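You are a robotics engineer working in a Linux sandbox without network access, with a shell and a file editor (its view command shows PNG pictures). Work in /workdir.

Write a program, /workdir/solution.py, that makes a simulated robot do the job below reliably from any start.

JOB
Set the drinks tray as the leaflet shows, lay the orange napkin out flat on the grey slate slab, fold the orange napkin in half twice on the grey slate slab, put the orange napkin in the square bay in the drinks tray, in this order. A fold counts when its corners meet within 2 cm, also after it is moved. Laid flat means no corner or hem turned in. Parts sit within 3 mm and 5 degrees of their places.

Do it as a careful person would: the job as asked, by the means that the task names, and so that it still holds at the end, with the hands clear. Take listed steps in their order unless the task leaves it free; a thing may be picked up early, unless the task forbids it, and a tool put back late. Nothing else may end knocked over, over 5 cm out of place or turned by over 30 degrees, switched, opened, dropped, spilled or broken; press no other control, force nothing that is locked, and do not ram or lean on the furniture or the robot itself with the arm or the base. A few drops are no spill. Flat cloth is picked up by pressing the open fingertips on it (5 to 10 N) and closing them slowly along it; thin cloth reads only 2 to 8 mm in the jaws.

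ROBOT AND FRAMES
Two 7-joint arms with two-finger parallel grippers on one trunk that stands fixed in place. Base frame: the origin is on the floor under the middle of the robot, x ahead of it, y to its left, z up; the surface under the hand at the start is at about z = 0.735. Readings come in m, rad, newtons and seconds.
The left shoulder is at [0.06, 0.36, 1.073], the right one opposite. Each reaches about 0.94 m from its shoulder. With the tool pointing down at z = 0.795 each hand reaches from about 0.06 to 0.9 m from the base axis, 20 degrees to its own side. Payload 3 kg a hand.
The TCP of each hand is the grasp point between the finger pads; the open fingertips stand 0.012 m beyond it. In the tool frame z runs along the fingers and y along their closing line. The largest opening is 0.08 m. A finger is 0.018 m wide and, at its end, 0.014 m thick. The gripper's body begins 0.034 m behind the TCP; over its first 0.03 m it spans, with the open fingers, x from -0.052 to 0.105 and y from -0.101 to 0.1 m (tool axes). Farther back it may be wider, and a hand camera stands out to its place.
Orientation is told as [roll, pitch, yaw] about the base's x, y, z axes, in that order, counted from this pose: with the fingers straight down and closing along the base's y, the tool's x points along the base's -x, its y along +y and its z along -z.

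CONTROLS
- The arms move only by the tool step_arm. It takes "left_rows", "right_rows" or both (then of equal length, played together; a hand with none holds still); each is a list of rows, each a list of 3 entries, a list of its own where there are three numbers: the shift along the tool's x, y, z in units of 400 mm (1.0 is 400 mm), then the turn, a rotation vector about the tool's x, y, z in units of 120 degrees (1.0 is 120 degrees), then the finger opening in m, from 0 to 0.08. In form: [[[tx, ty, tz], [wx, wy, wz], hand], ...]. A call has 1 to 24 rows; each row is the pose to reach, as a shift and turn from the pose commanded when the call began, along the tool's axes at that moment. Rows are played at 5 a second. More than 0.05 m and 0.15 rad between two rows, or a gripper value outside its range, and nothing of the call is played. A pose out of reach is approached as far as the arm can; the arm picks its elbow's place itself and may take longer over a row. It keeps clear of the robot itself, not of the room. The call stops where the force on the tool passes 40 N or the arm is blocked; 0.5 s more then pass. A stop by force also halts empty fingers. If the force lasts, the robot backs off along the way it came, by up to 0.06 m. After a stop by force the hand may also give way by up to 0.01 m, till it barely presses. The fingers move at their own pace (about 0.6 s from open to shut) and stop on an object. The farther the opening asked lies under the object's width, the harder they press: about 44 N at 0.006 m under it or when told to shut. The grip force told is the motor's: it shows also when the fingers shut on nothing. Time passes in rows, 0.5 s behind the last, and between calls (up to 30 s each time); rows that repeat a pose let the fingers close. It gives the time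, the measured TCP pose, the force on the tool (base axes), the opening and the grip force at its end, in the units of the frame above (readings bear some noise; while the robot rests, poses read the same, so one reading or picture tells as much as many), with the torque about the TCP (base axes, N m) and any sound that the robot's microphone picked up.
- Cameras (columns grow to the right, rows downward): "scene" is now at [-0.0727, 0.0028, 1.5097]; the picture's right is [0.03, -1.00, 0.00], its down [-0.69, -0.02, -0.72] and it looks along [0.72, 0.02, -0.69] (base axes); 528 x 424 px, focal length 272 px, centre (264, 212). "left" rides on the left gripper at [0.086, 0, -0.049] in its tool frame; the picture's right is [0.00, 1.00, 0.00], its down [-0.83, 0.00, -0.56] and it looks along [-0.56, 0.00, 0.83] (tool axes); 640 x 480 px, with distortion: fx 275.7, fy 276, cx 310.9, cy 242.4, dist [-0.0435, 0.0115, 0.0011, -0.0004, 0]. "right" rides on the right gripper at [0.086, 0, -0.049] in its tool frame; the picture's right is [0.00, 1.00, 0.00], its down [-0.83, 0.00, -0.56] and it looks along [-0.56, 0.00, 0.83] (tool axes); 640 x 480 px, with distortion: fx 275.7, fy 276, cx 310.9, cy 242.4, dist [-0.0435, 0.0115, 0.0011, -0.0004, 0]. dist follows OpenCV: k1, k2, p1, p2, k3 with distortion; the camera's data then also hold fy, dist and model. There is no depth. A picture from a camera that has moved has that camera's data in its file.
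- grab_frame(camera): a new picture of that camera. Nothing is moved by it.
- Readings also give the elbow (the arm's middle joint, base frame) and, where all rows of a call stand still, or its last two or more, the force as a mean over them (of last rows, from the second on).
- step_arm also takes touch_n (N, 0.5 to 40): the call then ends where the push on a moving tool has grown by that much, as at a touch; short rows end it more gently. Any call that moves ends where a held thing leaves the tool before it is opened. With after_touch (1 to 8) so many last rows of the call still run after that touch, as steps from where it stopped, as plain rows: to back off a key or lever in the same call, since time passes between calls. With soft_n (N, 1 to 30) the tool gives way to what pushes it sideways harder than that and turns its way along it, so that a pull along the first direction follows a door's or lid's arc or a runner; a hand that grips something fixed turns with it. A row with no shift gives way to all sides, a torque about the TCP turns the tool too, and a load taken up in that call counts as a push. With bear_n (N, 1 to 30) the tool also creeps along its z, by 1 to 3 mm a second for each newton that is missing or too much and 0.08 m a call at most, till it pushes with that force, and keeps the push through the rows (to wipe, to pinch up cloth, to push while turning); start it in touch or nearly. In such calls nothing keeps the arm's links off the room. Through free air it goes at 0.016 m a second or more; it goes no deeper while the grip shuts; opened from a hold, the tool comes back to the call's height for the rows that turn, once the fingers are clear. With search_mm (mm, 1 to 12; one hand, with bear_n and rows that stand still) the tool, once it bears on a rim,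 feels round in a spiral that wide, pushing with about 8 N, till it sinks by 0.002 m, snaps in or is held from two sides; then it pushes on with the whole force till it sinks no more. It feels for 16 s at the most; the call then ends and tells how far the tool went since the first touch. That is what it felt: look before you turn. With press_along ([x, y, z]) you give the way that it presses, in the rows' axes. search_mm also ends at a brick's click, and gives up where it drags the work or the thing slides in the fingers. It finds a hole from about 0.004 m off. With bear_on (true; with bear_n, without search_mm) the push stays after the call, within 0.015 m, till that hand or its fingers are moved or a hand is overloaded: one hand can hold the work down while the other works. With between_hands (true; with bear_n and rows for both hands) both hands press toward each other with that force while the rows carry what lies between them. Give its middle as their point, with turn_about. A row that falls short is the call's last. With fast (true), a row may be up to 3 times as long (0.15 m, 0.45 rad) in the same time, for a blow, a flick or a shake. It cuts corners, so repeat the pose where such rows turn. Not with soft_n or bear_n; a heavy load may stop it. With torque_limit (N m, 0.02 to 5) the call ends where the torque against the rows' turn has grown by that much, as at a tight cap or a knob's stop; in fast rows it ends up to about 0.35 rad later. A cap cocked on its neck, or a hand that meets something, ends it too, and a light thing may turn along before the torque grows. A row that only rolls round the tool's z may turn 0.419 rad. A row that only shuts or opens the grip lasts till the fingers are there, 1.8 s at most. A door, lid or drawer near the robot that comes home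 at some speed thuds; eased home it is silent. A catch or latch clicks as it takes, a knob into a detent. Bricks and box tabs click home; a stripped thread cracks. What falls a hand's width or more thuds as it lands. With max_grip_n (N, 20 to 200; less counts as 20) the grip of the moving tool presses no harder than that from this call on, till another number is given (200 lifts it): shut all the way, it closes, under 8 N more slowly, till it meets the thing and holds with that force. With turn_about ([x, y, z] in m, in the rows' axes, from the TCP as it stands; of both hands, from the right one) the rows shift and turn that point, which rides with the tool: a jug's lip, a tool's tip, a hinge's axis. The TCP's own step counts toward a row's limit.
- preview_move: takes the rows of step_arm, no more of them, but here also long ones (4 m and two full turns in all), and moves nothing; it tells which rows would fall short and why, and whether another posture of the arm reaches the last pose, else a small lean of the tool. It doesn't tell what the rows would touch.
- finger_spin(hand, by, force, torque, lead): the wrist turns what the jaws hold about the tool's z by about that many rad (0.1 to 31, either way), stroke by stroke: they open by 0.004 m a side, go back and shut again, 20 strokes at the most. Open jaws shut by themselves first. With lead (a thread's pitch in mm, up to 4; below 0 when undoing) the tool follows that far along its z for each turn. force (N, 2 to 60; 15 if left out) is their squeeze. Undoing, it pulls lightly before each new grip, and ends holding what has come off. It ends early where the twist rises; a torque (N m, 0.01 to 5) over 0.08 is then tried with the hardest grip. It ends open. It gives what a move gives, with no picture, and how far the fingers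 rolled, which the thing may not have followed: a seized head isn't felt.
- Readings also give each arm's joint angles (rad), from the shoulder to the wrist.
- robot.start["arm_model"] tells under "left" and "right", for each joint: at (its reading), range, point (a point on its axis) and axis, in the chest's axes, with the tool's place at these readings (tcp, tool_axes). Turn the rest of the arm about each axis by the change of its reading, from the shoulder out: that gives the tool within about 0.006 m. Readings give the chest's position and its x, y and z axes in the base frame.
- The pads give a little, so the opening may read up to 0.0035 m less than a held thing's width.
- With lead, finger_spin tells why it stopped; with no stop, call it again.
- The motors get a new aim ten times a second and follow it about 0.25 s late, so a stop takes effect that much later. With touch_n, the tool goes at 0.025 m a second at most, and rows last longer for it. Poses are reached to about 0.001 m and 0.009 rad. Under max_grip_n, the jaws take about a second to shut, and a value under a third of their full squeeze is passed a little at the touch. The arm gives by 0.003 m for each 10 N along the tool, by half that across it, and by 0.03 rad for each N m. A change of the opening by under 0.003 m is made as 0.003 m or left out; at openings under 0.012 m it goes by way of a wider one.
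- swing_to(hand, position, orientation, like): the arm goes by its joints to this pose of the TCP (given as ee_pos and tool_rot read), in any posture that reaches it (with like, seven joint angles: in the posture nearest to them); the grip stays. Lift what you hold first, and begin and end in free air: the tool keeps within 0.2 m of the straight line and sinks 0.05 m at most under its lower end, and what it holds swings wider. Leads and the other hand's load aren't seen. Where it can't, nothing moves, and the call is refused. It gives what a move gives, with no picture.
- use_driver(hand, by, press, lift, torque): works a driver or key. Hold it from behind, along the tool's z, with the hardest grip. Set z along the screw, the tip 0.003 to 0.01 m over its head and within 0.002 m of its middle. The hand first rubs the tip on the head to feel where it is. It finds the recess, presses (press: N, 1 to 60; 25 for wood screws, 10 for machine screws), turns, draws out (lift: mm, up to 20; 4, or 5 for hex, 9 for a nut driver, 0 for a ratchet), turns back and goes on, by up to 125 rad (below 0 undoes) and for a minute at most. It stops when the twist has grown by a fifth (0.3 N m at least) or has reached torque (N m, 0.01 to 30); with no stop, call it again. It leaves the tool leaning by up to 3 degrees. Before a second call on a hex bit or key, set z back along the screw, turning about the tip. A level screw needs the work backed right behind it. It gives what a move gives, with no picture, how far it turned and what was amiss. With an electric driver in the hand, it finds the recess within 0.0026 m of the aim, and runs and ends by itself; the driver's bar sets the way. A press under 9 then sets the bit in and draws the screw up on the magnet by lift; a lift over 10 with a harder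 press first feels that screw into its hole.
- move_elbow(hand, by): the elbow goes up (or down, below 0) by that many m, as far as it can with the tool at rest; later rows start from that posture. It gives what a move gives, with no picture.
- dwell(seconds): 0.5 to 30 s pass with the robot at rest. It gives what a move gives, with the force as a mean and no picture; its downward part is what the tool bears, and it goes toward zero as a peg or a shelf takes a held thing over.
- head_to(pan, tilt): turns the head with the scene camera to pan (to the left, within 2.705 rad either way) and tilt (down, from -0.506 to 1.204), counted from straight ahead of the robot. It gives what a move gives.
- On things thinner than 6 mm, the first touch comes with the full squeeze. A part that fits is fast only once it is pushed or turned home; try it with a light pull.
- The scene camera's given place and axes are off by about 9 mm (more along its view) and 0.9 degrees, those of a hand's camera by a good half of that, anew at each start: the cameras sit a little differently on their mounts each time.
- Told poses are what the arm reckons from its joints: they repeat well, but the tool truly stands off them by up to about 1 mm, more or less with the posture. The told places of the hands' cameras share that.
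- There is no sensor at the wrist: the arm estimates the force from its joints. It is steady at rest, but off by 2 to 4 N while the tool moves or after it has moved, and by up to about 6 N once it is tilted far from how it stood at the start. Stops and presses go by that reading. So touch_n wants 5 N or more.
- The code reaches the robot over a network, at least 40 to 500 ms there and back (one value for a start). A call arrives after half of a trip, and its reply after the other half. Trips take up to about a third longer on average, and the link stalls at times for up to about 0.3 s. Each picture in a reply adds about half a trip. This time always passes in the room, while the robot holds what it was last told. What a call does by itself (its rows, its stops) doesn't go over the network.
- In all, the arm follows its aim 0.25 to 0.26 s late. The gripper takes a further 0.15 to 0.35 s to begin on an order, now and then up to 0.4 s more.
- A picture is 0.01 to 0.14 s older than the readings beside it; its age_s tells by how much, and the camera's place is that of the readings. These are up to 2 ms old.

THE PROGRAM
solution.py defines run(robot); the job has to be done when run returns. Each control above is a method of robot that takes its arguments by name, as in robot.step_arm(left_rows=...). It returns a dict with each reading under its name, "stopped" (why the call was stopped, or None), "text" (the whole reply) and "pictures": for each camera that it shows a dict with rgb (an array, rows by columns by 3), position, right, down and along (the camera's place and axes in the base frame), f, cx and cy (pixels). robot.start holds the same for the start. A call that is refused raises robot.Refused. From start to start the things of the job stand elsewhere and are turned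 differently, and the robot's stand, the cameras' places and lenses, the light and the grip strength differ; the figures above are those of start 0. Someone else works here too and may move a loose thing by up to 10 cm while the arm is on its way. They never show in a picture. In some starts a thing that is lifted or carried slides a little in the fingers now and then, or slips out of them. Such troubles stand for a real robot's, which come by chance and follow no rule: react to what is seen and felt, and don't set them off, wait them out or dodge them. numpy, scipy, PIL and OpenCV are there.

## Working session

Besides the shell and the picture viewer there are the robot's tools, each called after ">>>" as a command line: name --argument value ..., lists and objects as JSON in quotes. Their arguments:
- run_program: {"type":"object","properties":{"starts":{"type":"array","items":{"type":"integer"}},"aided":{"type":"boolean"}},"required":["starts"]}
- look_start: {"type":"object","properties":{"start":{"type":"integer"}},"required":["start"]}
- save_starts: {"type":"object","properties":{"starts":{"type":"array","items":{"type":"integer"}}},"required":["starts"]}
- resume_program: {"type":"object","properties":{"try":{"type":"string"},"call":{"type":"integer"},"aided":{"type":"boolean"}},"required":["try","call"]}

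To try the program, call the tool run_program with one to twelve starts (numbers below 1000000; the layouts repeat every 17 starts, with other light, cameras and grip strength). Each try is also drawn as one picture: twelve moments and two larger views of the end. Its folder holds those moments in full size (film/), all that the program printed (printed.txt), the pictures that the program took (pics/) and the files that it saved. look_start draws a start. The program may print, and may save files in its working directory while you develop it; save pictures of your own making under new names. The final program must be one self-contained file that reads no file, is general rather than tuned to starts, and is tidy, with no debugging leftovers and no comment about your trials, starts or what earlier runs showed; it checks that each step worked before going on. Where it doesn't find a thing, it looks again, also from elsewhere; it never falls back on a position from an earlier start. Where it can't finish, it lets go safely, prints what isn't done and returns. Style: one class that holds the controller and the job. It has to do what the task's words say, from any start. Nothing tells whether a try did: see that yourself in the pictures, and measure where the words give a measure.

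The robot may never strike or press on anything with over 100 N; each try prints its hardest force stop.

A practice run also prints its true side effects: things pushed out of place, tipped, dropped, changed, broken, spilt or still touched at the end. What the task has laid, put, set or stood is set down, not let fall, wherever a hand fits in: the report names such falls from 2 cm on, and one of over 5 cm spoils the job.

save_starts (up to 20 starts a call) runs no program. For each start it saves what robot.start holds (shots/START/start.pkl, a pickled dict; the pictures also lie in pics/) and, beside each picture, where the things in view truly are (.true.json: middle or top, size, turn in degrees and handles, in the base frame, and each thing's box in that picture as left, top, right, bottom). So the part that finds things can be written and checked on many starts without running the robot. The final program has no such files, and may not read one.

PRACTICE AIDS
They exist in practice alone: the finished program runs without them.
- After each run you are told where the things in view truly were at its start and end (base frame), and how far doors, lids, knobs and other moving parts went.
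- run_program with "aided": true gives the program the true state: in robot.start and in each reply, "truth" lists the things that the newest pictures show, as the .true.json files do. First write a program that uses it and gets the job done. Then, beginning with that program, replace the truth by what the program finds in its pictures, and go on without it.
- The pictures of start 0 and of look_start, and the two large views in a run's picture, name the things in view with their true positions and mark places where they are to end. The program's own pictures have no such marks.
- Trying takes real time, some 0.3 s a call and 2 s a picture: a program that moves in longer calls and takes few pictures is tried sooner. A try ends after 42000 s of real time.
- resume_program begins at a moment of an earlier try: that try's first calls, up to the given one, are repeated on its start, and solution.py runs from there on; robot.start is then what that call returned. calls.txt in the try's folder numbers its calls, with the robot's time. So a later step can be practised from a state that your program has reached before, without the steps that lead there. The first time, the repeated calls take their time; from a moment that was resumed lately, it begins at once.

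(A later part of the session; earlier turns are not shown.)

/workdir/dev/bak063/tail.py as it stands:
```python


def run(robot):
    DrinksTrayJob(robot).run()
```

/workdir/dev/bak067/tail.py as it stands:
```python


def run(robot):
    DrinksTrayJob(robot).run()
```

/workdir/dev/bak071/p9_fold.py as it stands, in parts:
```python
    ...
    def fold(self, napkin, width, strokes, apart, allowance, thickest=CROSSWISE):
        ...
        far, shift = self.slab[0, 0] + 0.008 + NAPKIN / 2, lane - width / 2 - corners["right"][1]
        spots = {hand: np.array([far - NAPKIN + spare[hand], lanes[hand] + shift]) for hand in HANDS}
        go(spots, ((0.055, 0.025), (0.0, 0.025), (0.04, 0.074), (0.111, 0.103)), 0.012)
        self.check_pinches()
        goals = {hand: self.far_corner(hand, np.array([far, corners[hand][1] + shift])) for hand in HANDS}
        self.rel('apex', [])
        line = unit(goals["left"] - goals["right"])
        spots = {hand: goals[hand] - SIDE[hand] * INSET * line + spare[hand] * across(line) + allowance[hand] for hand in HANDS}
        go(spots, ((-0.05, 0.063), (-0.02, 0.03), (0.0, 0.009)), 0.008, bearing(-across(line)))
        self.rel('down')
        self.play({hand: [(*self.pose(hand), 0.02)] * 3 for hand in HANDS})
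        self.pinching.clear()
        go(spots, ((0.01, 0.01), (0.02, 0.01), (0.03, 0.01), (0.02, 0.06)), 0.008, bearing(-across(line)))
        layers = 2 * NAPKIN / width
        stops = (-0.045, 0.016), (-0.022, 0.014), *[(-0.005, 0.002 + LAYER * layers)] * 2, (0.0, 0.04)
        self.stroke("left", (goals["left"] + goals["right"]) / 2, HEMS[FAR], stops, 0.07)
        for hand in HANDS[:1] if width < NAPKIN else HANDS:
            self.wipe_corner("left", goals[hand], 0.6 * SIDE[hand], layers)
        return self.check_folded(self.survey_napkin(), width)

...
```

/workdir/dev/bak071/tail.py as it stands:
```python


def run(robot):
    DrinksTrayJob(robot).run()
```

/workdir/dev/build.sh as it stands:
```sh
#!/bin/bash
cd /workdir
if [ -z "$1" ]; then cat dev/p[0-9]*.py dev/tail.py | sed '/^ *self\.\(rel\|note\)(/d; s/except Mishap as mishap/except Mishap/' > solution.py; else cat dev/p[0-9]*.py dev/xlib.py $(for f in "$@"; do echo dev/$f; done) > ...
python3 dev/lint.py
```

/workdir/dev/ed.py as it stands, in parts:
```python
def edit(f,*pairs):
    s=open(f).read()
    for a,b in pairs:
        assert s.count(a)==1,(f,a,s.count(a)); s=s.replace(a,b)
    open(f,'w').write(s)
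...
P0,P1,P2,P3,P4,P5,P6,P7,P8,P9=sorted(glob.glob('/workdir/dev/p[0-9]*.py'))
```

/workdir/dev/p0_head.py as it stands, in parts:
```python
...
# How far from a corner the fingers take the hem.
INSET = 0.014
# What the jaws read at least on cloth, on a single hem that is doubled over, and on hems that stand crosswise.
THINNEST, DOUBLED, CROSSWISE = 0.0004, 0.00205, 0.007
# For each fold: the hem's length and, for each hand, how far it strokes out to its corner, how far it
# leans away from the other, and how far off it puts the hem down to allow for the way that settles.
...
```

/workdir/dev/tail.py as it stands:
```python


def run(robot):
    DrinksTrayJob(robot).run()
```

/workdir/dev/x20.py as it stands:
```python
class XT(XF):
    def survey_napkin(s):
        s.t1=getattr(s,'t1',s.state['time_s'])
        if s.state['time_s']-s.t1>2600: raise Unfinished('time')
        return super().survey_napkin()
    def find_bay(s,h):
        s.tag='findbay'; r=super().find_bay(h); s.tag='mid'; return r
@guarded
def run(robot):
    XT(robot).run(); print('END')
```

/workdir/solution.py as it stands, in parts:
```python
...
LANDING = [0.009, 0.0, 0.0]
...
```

>>> resume_program --try "071_start235" --call 347 --aided true

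```text
start 235: the program ran to its end; ended at 1021 s after 109 calls; force stops 0; side effects: none; picture: runs/074_start235/film.png
truly, at the start (base frame, m): walnut drinks tray middle [0.793, -0.068, 0.746], turned -86.0 degrees; walnut wine decanter middle [0.918, -0.332, 0.799], turned 164.0 degrees; amber glass stopper middle [0.844, -0.331, 0.753], turned 90.0 degrees; green liqueur glass middle [0.604, 0.103, 0.762], turned -145.0 degrees; green liqueur glass middle [0.636, -0.005, 0.762], turned 97.0 degrees; green liqueur glass middle [0.538, 0.013, 0.762], turned 127.0 degrees; green liqueur glass middle [0.634, -0.094, 0.762], turned 107.0 degrees; green liqueur glass middle [0.577, -0.184, 0.762], turned 81.0 degrees; green liqueur glass middle [0.563, -0.09, 0.762], turned -43.0 degrees; yellow olive pot middle [0.655, -0.33, 0.759], turned -96.0 degrees; yellow pot lid middle [0.566, -0.291, 0.75], turned -46.0 degrees; orange napkin middle [0.68, 0.356, 0.753], its own corners [[0.709, 0.403, 0.736], [0.736, 0.315, 0.746], [0.737, 0.331, 0.743], [0.625, 0.449, 0.736]], 27% lying open; grey slate slab top [0.72, 0.313, 0.735], turned 0.0 degrees; square bay in the drinks tray top [0.786, 0.026, 0.743], turned -86.0 degrees; wooden stopper ring middle [0.738, -0.342, 0.743], turned -90.0 degrees; green roof middle [0.645, 0.597, 0.759], turned -90.0 degrees
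truly, at the end (base frame, m): walnut drinks tray middle [0.792, -0.069, 0.746], turned -86.0 degrees; walnut wine decanter middle [0.841, -0.101, 0.807], turned 154.0 degrees; amber glass stopper middle [0.84, -0.101, 0.874], turned 112.0 degrees; green liqueur glass middle [0.799, -0.175, 0.77], turned 176.0 degrees; green liqueur glass middle [0.867, -0.226, 0.77], turned 98.0 degrees; green liqueur glass middle [0.739, -0.235, 0.77], turned 98.0 degrees; green liqueur glass middle [0.863, -0.171, 0.77], turned 142.0 degrees; green liqueur glass middle [0.804, -0.23, 0.77], turned 75.0 degrees; green liqueur glass middle [0.735, -0.18, 0.77], turned -72.0 degrees; yellow olive pot middle [0.745, -0.108, 0.767], turned -96.0 degrees; yellow pot lid middle [0.744, -0.109, 0.799], turned -39.0 degrees; orange napkin middle [0.622, 0.249, 0.739], its own corners [[0.679, 0.316, 0.745], [0.687, 0.31, 0.736], [0.688, 0.308, 0.736], [0.686, 0.313, 0.741]], 25% lying open; grey slate slab top [0.72, 0.313, 0.735], turned 0.0 degrees; square bay in the drinks tray top [0.786, 0.026, 0.743], turned -86.0 degrees; brass acorn cap middle [0.785, 0.515, 0.747], turned -90.0 degrees; brass acorn cap middle [0.84, 0.515, 0.747], turned -90.0 degrees
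LANDING[:]=0.02,0.35,0.0
 f1 open z [ 9 10  1  1] L2-L1 (-2,-1) L3-L4 (-1,4)
 f1 done z [4 5 1 1] L2-L1 (-2,0) L3-L4 (0,3)
 f2 open z [ 1  1  7 11] L2,3,4-L1 (1,-3) (-1,3) (-8,5) gap 15.7
 f2 done z [ 1  1  6 10] L2,3,4-L1 (1,-2) (-1,3) (-8,6) gap 15.0
```

>>> resume_program --try "071_start235" --call 347 --aided true

```text
start 235: the program ran to its end; ended at 1022 s after 109 calls; force stops 0; side effects: none; picture: runs/075_start235/film.png
truly, at the start (base frame, m): walnut drinks tray middle [0.793, -0.068, 0.746], turned -86.0 degrees; walnut wine decanter middle [0.918, -0.332, 0.799], turned 164.0 degrees; amber glass stopper middle [0.844, -0.331, 0.753], turned 90.0 degrees; green liqueur glass middle [0.604, 0.103, 0.762], turned -145.0 degrees; green liqueur glass middle [0.636, -0.005, 0.762], turned 97.0 degrees; green liqueur glass middle [0.538, 0.013, 0.762], turned 127.0 degrees; green liqueur glass middle [0.634, -0.094, 0.762], turned 107.0 degrees; green liqueur glass middle [0.577, -0.184, 0.762], turned 81.0 degrees; green liqueur glass middle [0.563, -0.09, 0.762], turned -43.0 degrees; yellow olive pot middle [0.655, -0.33, 0.759], turned -96.0 degrees; yellow pot lid middle [0.566, -0.291, 0.75], turned -46.0 degrees; orange napkin middle [0.68, 0.356, 0.753], its own corners [[0.709, 0.403, 0.736], [0.736, 0.315, 0.746], [0.737, 0.331, 0.743], [0.625, 0.449, 0.736]], 27% lying open; grey slate slab top [0.72, 0.313, 0.735], turned 0.0 degrees; square bay in the drinks tray top [0.786, 0.026, 0.743], turned -86.0 degrees; wooden stopper ring middle [0.738, -0.342, 0.743], turned -90.0 degrees; green roof middle [0.645, 0.597, 0.759], turned -90.0 degrees
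truly, at the end (base frame, m): walnut drinks tray middle [0.792, -0.069, 0.746], turned -86.0 degrees; walnut wine decanter middle [0.841, -0.101, 0.807], turned 154.0 degrees; amber glass stopper middle [0.84, -0.101, 0.874], turned 112.0 degrees; green liqueur glass middle [0.799, -0.175, 0.77], turned 176.0 degrees; green liqueur glass middle [0.867, -0.226, 0.77], turned 98.0 degrees; green liqueur glass middle [0.739, -0.235, 0.77], turned 98.0 degrees; green liqueur glass middle [0.863, -0.171, 0.77], turned 142.0 degrees; green liqueur glass middle [0.804, -0.23, 0.77], turned 75.0 degrees; green liqueur glass middle [0.735, -0.18, 0.77], turned -72.0 degrees; yellow olive pot middle [0.745, -0.108, 0.767], turned -96.0 degrees; yellow pot lid middle [0.744, -0.109, 0.799], turned -39.0 degrees; orange napkin middle [0.625, 0.246, 0.738], its own corners [[0.688, 0.306, 0.745], [0.695, 0.303, 0.736], [0.694, 0.302, 0.737], [0.694, 0.304, 0.743]], 26% lying open; grey slate slab top [0.72, 0.313, 0.735], turned 0.0 degrees; square bay in the drinks tray top [0.786, 0.026, 0.743], turned -86.0 degrees; brass acorn cap middle [0.785, 0.515, 0.747], turned -90.0 degrees; brass acorn cap middle [0.84, 0.515, 0.747], turned -90.0 degrees
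LANDING[:]=0.02,0.0,0.0
 f1 open z [8 9 1 1] L2-L1 (-2,-1) L3-L4 (2,3)
 f1 done z [2 3 1 1] L2-L1 (-2,0) L3-L4 (1,3)
 f2 open z [ 1  2  8 10] L2,3,4-L1 (-1,-1) (-1,1) (-7,3) gap 11.8
 f2 done z [ 1  2  8 10] L2,3,4-L1 (-1,-1) (-1,1) (-7,3) gap 11.8
```

```bash
cd /workdir; cat dev/queue.txt; grep -n "LANDING" dev/p*.py
printf 'LANDING[:]=0.03,0.0,0.0\nLANDING[:]=0.03,0.4,0.0\n' > dev/queue.txt; dev/build.sh xp.py xf.py x29.py
```

```text
dev/p0_head.py:104:LANDING = [0.009, 0.0, 0.0]
dev/p9_fold.py:130:        low, back, last = LANDING
UNUSED {'run'}
```

>>> resume_program --try "071_start235" --call 347 --aided true

```text
start 235: the program ran to its end; ended at 1020 s after 109 calls; force stops 0; side effects: none; picture: runs/076_start235/film.png
truly, at the start (base frame, m): walnut drinks tray middle [0.793, -0.068, 0.746], turned -86.0 degrees; walnut wine decanter middle [0.918, -0.332, 0.799], turned 164.0 degrees; amber glass stopper middle [0.844, -0.331, 0.753], turned 90.0 degrees; green liqueur glass middle [0.604, 0.103, 0.762], turned -145.0 degrees; green liqueur glass middle [0.636, -0.005, 0.762], turned 97.0 degrees; green liqueur glass middle [0.538, 0.013, 0.762], turned 127.0 degrees; green liqueur glass middle [0.634, -0.094, 0.762], turned 107.0 degrees; green liqueur glass middle [0.577, -0.184, 0.762], turned 81.0 degrees; green liqueur glass middle [0.563, -0.09, 0.762], turned -43.0 degrees; yellow olive pot middle [0.655, -0.33, 0.759], turned -96.0 degrees; yellow pot lid middle [0.566, -0.291, 0.75], turned -46.0 degrees; orange napkin middle [0.68, 0.356, 0.753], its own corners [[0.709, 0.403, 0.736], [0.736, 0.315, 0.746], [0.737, 0.331, 0.743], [0.625, 0.449, 0.736]], 27% lying open; grey slate slab top [0.72,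 0.313, 0.735], turned 0.0 degrees; square bay in the drinks tray top [0.786, 0.026, 0.743], turned -86.0 degrees; wooden stopper ring middle [0.738, -0.342, 0.743], turned -90.0 degrees; green roof middle [0.645, 0.597, 0.759], turned -90.0 degrees
truly, at the end (base frame, m): walnut drinks tray middle [0.792, -0.069, 0.746], turned -86.0 degrees; walnut wine decanter middle [0.841, -0.101, 0.807], turned 154.0 degrees; amber glass stopper middle [0.84, -0.101, 0.874], turned 112.0 degrees; green liqueur glass middle [0.799, -0.175, 0.77], turned 176.0 degrees; green liqueur glass middle [0.867, -0.226, 0.77], turned 98.0 degrees; green liqueur glass middle [0.739, -0.235, 0.77], turned 98.0 degrees; green liqueur glass middle [0.863, -0.171, 0.77], turned 142.0 degrees; green liqueur glass middle [0.804, -0.23, 0.77], turned 75.0 degrees; green liqueur glass middle [0.735, -0.18, 0.77], turned -72.0 degrees; yellow olive pot middle [0.745, -0.108, 0.767], turned -96.0 degrees; yellow pot lid middle [0.744, -0.109, 0.799], turned -39.0 degrees; orange napkin middle [0.625, 0.245, 0.739], its own corners [[0.688, 0.31, 0.745], [0.684, 0.308, 0.736], [0.684, 0.308, 0.737], [0.695, 0.308, 0.739]], 26% lying open; grey slate slab top [0.72, 0.313, 0.735], turned 0.0 degrees; square bay in the drinks tray top [0.786, 0.026, 0.743], turned -86.0 degrees; brass acorn cap middle [0.785, 0.515, 0.747], turned -90.0 degrees; brass acorn cap middle [0.84, 0.515, 0.747], turned -90.0 degrees
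LANDING[:]=0.03,0.0,0.0
 f1 open z [6 7 1 1] L2-L1 (-1,-1) L3-L4 (2,2)
 f1 done z [3 4 1 1] L2-L1 (-1,-1) L3-L4 (2,3)
 f2 open z [ 1  2  4 10] L2,3,4-L1 (0,0) (11,0) (4,2) gap 11.4
 f2 done z [ 1  2  4 10] L2,3,4-L1 (0,0) (11,0) (4,2) gap 11.4
```

```bash
cd /workdir; cp dev/bak071/p9_fold.py dev/p9_fold.py; cp dev/bak071/p0_head.py dev/p0_head.py; python3 - <<'E'
exec(open('/workdir/dev/ed.py').read())
edit(P9,('((-0.05, 0.063), (-0.02, 0.03), (0.0, 0.009))','((-0.05, 0.063), (-0.02, 0.03), (0.0, RELEASE_HEIGHT))'),
('((0.01, 0.01), (0.02, 0.01), (0.03, 0.01), (0.02, 0.06))','[(ahead, RELEASE_HEIGHT) for ahead in (0.01, 0.02, 0.03)] + [(0.02, 0.06)]'))
edit(P0,('''INSET = 0.014
''','''INSET = 0.014
# How high the fingertips are when they leave a folded-over hem; lower down they would crease it.
RELEASE_HEIGHT = 0.025
'''))
E
diff dev/p8_cloth.py dev/bak071/p8_cloth.py; dev/build.sh xp.py xf.py x20.py; timeout 500 dev/smoke.sh 2>/dev/null | grep -v MISHAP | head -5 | cut -c1-200
```

```text
323c323
<         if hangs_open and (not napkin or napkin.share < 0.52):
---
>         if hangs_open and (not napkin or napkin.share < 0.42):
397,399c397
<                 overhung = np.sum(napkin.outline[:, 0] < self.edge + 0.008) > 40
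<                 near_hem = napkin.whole[[0, 3]].all() and abs(sides[NEAR] - NAPKIN + 0.005) < 0.02 and not overhung
<                 by_edge = napkin.outline[:, 0].min() < self.edge + (0.035 if napkin.share > 0.85 else 0.008) and napkin.share > 0.35
---
>                 near_hem = napkin.whole[[0, 3]].all() and abs(sides[NEAR] - NAPKIN + 0.005) < 0.02
407c405
<                 elif (by_edge or overhung) and drawn <= overhung:
---
>                 elif napkin.outline[:, 0].min() < self.edge + (0.035 if napkin.share > 0.85 else 0.008) and napkin.share > 0.35 and not drawn:
ok 91 calls 317 s
ok 983 calls 2616 s
```

```bash
cd /workdir; dev/build.sh; grep -n "self.note(\|self.rel(\|LANDING" solution.py | head; wc solution.py; cp solution.py dev/final077.py; mkdir -p dev/bak077; cp dev/p[0-9]*.py dev/tail.py dev/bak077/; ls runs | tail -30; find runs -type f | wc -l
```

```text
  2138  14529 126437 solution.py
067_start216
067_start217
067_start218
067_start219
067_start220
067_start221
067_start222
067_start223
067_start224
067_start225
068_start225
069_start225
070_start225
071_start226
071_start227
071_start228
071_start229
071_start230
071_start231
071_start232
071_start233
071_start234
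071_start235
071_start236
071_start237
072_start235
073_start235
074_start235
075_start235
076_start235
7806
```

```bash
cd /workdir; rm -rf runs/071_*/pics runs/071_*/film runs/067_start216/pics runs/067_start216/film runs/07[2-6]_*/pics runs/07[2-6]_*/film; find runs -type f | wc -l
python3 -c "import ast;ast.parse(open('solution.py').read())"; diff dev/final071.py solution.py; cat dev/gaps2.py
```

```text
3652
105a106,107
> # How high the fingertips are when they leave a folded-over hem; lower down they would crease it.
> RELEASE_HEIGHT = 0.025
1775c1777
<         if hangs_open and (not napkin or napkin.share < 0.42):
---
>         if hangs_open and (not napkin or napkin.share < 0.52):
1849c1851,1853
<                 near_hem = napkin.whole[[0, 3]].all() and abs(sides[NEAR] - NAPKIN + 0.005) < 0.02
---
>                 overhung = np.sum(napkin.outline[:, 0] < self.edge + 0.008) > 40
>                 near_hem = napkin.whole[[0, 3]].all() and abs(sides[NEAR] - NAPKIN + 0.005) < 0.02 and not overhung
>                 by_edge = napkin.outline[:, 0].min() < self.edge + (0.035 if napkin.share > 0.85 else 0.008) and napkin.share > 0.35
1857c1861
<                 elif napkin.outline[:, 0].min() < self.edge + (0.035 if napkin.share > 0.85 else 0.008) and napkin.share > 0.35 and not drawn:
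---
>                 elif (by_edge or overhung) and drawn <= overhung:
2015c2019
<         go(spots, ((-0.05, 0.063), (-0.02, 0.03), (0.0, 0.009)), 0.008, bearing(-across(line)))
---
>         go(spots, ((-0.05, 0.063), (-0.02, 0.03), (0.0, RELEASE_HEIGHT)), 0.008, bearing(-across(line)))
2018c2022
<         go(spots, ((0.01, 0.01), (0.02, 0.01), (0.03, 0.01), (0.02, 0.06)), 0.008, bearing(-across(line)))
---
>         go(spots, [(ahead, RELEASE_HEIGHT) for ahead in (0.01, 0.02, 0.03)] + [(0.02, 0.06)], 0.008, bearing(-across(line)))
import numpy as np
E={226:[[0.722,-0.154,0.75],[0.723,-0.155,0.749],[0.718,-0.151,0.745],[0.734,-0.156,0.76]],
227:[[0.695,-0.121,0.753],[0.696,-0.121,0.75],[0.699,-0.121,0.744],[0.699,-0.119,0.758]],
228:[[0.716,-0.012,0.749],[0.723,-0.022,0.744],[0.726,-0.027,0.749],[0.721,-0.025,0.75]],
230:[[0.713,-0.164,0.746],[0.722,-0.171,0.744],[0.72,-0.168,0.749],[0.72,-0.171,0.744]],
231:[[0.725,-0.014,0.745],[0.728,-0.015,0.744],[0.733,-0.018,0.756],[0.727,-0.016,0.745]],
232:[[0.72,-0.033,0.75],[0.713,-0.029,0.744],[0.715,-0.029,0.75],[0.716,-0.03,0.751]],
233:[[0.688,-0.104,0.75],[0.684,-0.1,0.745],[0.684,-0.097,0.745],[0.683,-0.103,0.751]],
234:[[0.73,-0.267,0.749],[0.73,-0.267,0.744],[0.733,-0.261,0.76],[0.727,-0.255,0.757]],
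235:[[0.726,-0.044,0.757],[0.715,-0.044,0.744],[0.712,-0.038,0.744],[0.717,-0.043,0.753]],
236:[[0.712,-0.07,0.75],[0.703,-0.069,0.746],[0.703,-0.066,0.751],[0.706,-0.068,0.751]],
237:[[0.708,-0.03,0.746],[0.712,-0.036,0.744],[0.715,-0.039,0.749],[0.711,-0.036,0.749]]}
for k,C in E.items():
    C=np.array(C); D=np.linalg.norm(C[:,None]-C[None],axis=-1); print(k,np.round(D.max()*1e3,1),np.round(np.linalg.norm((C[:,None]-C[None])[...,:2],axis=-1).max()*1e3,1))
```

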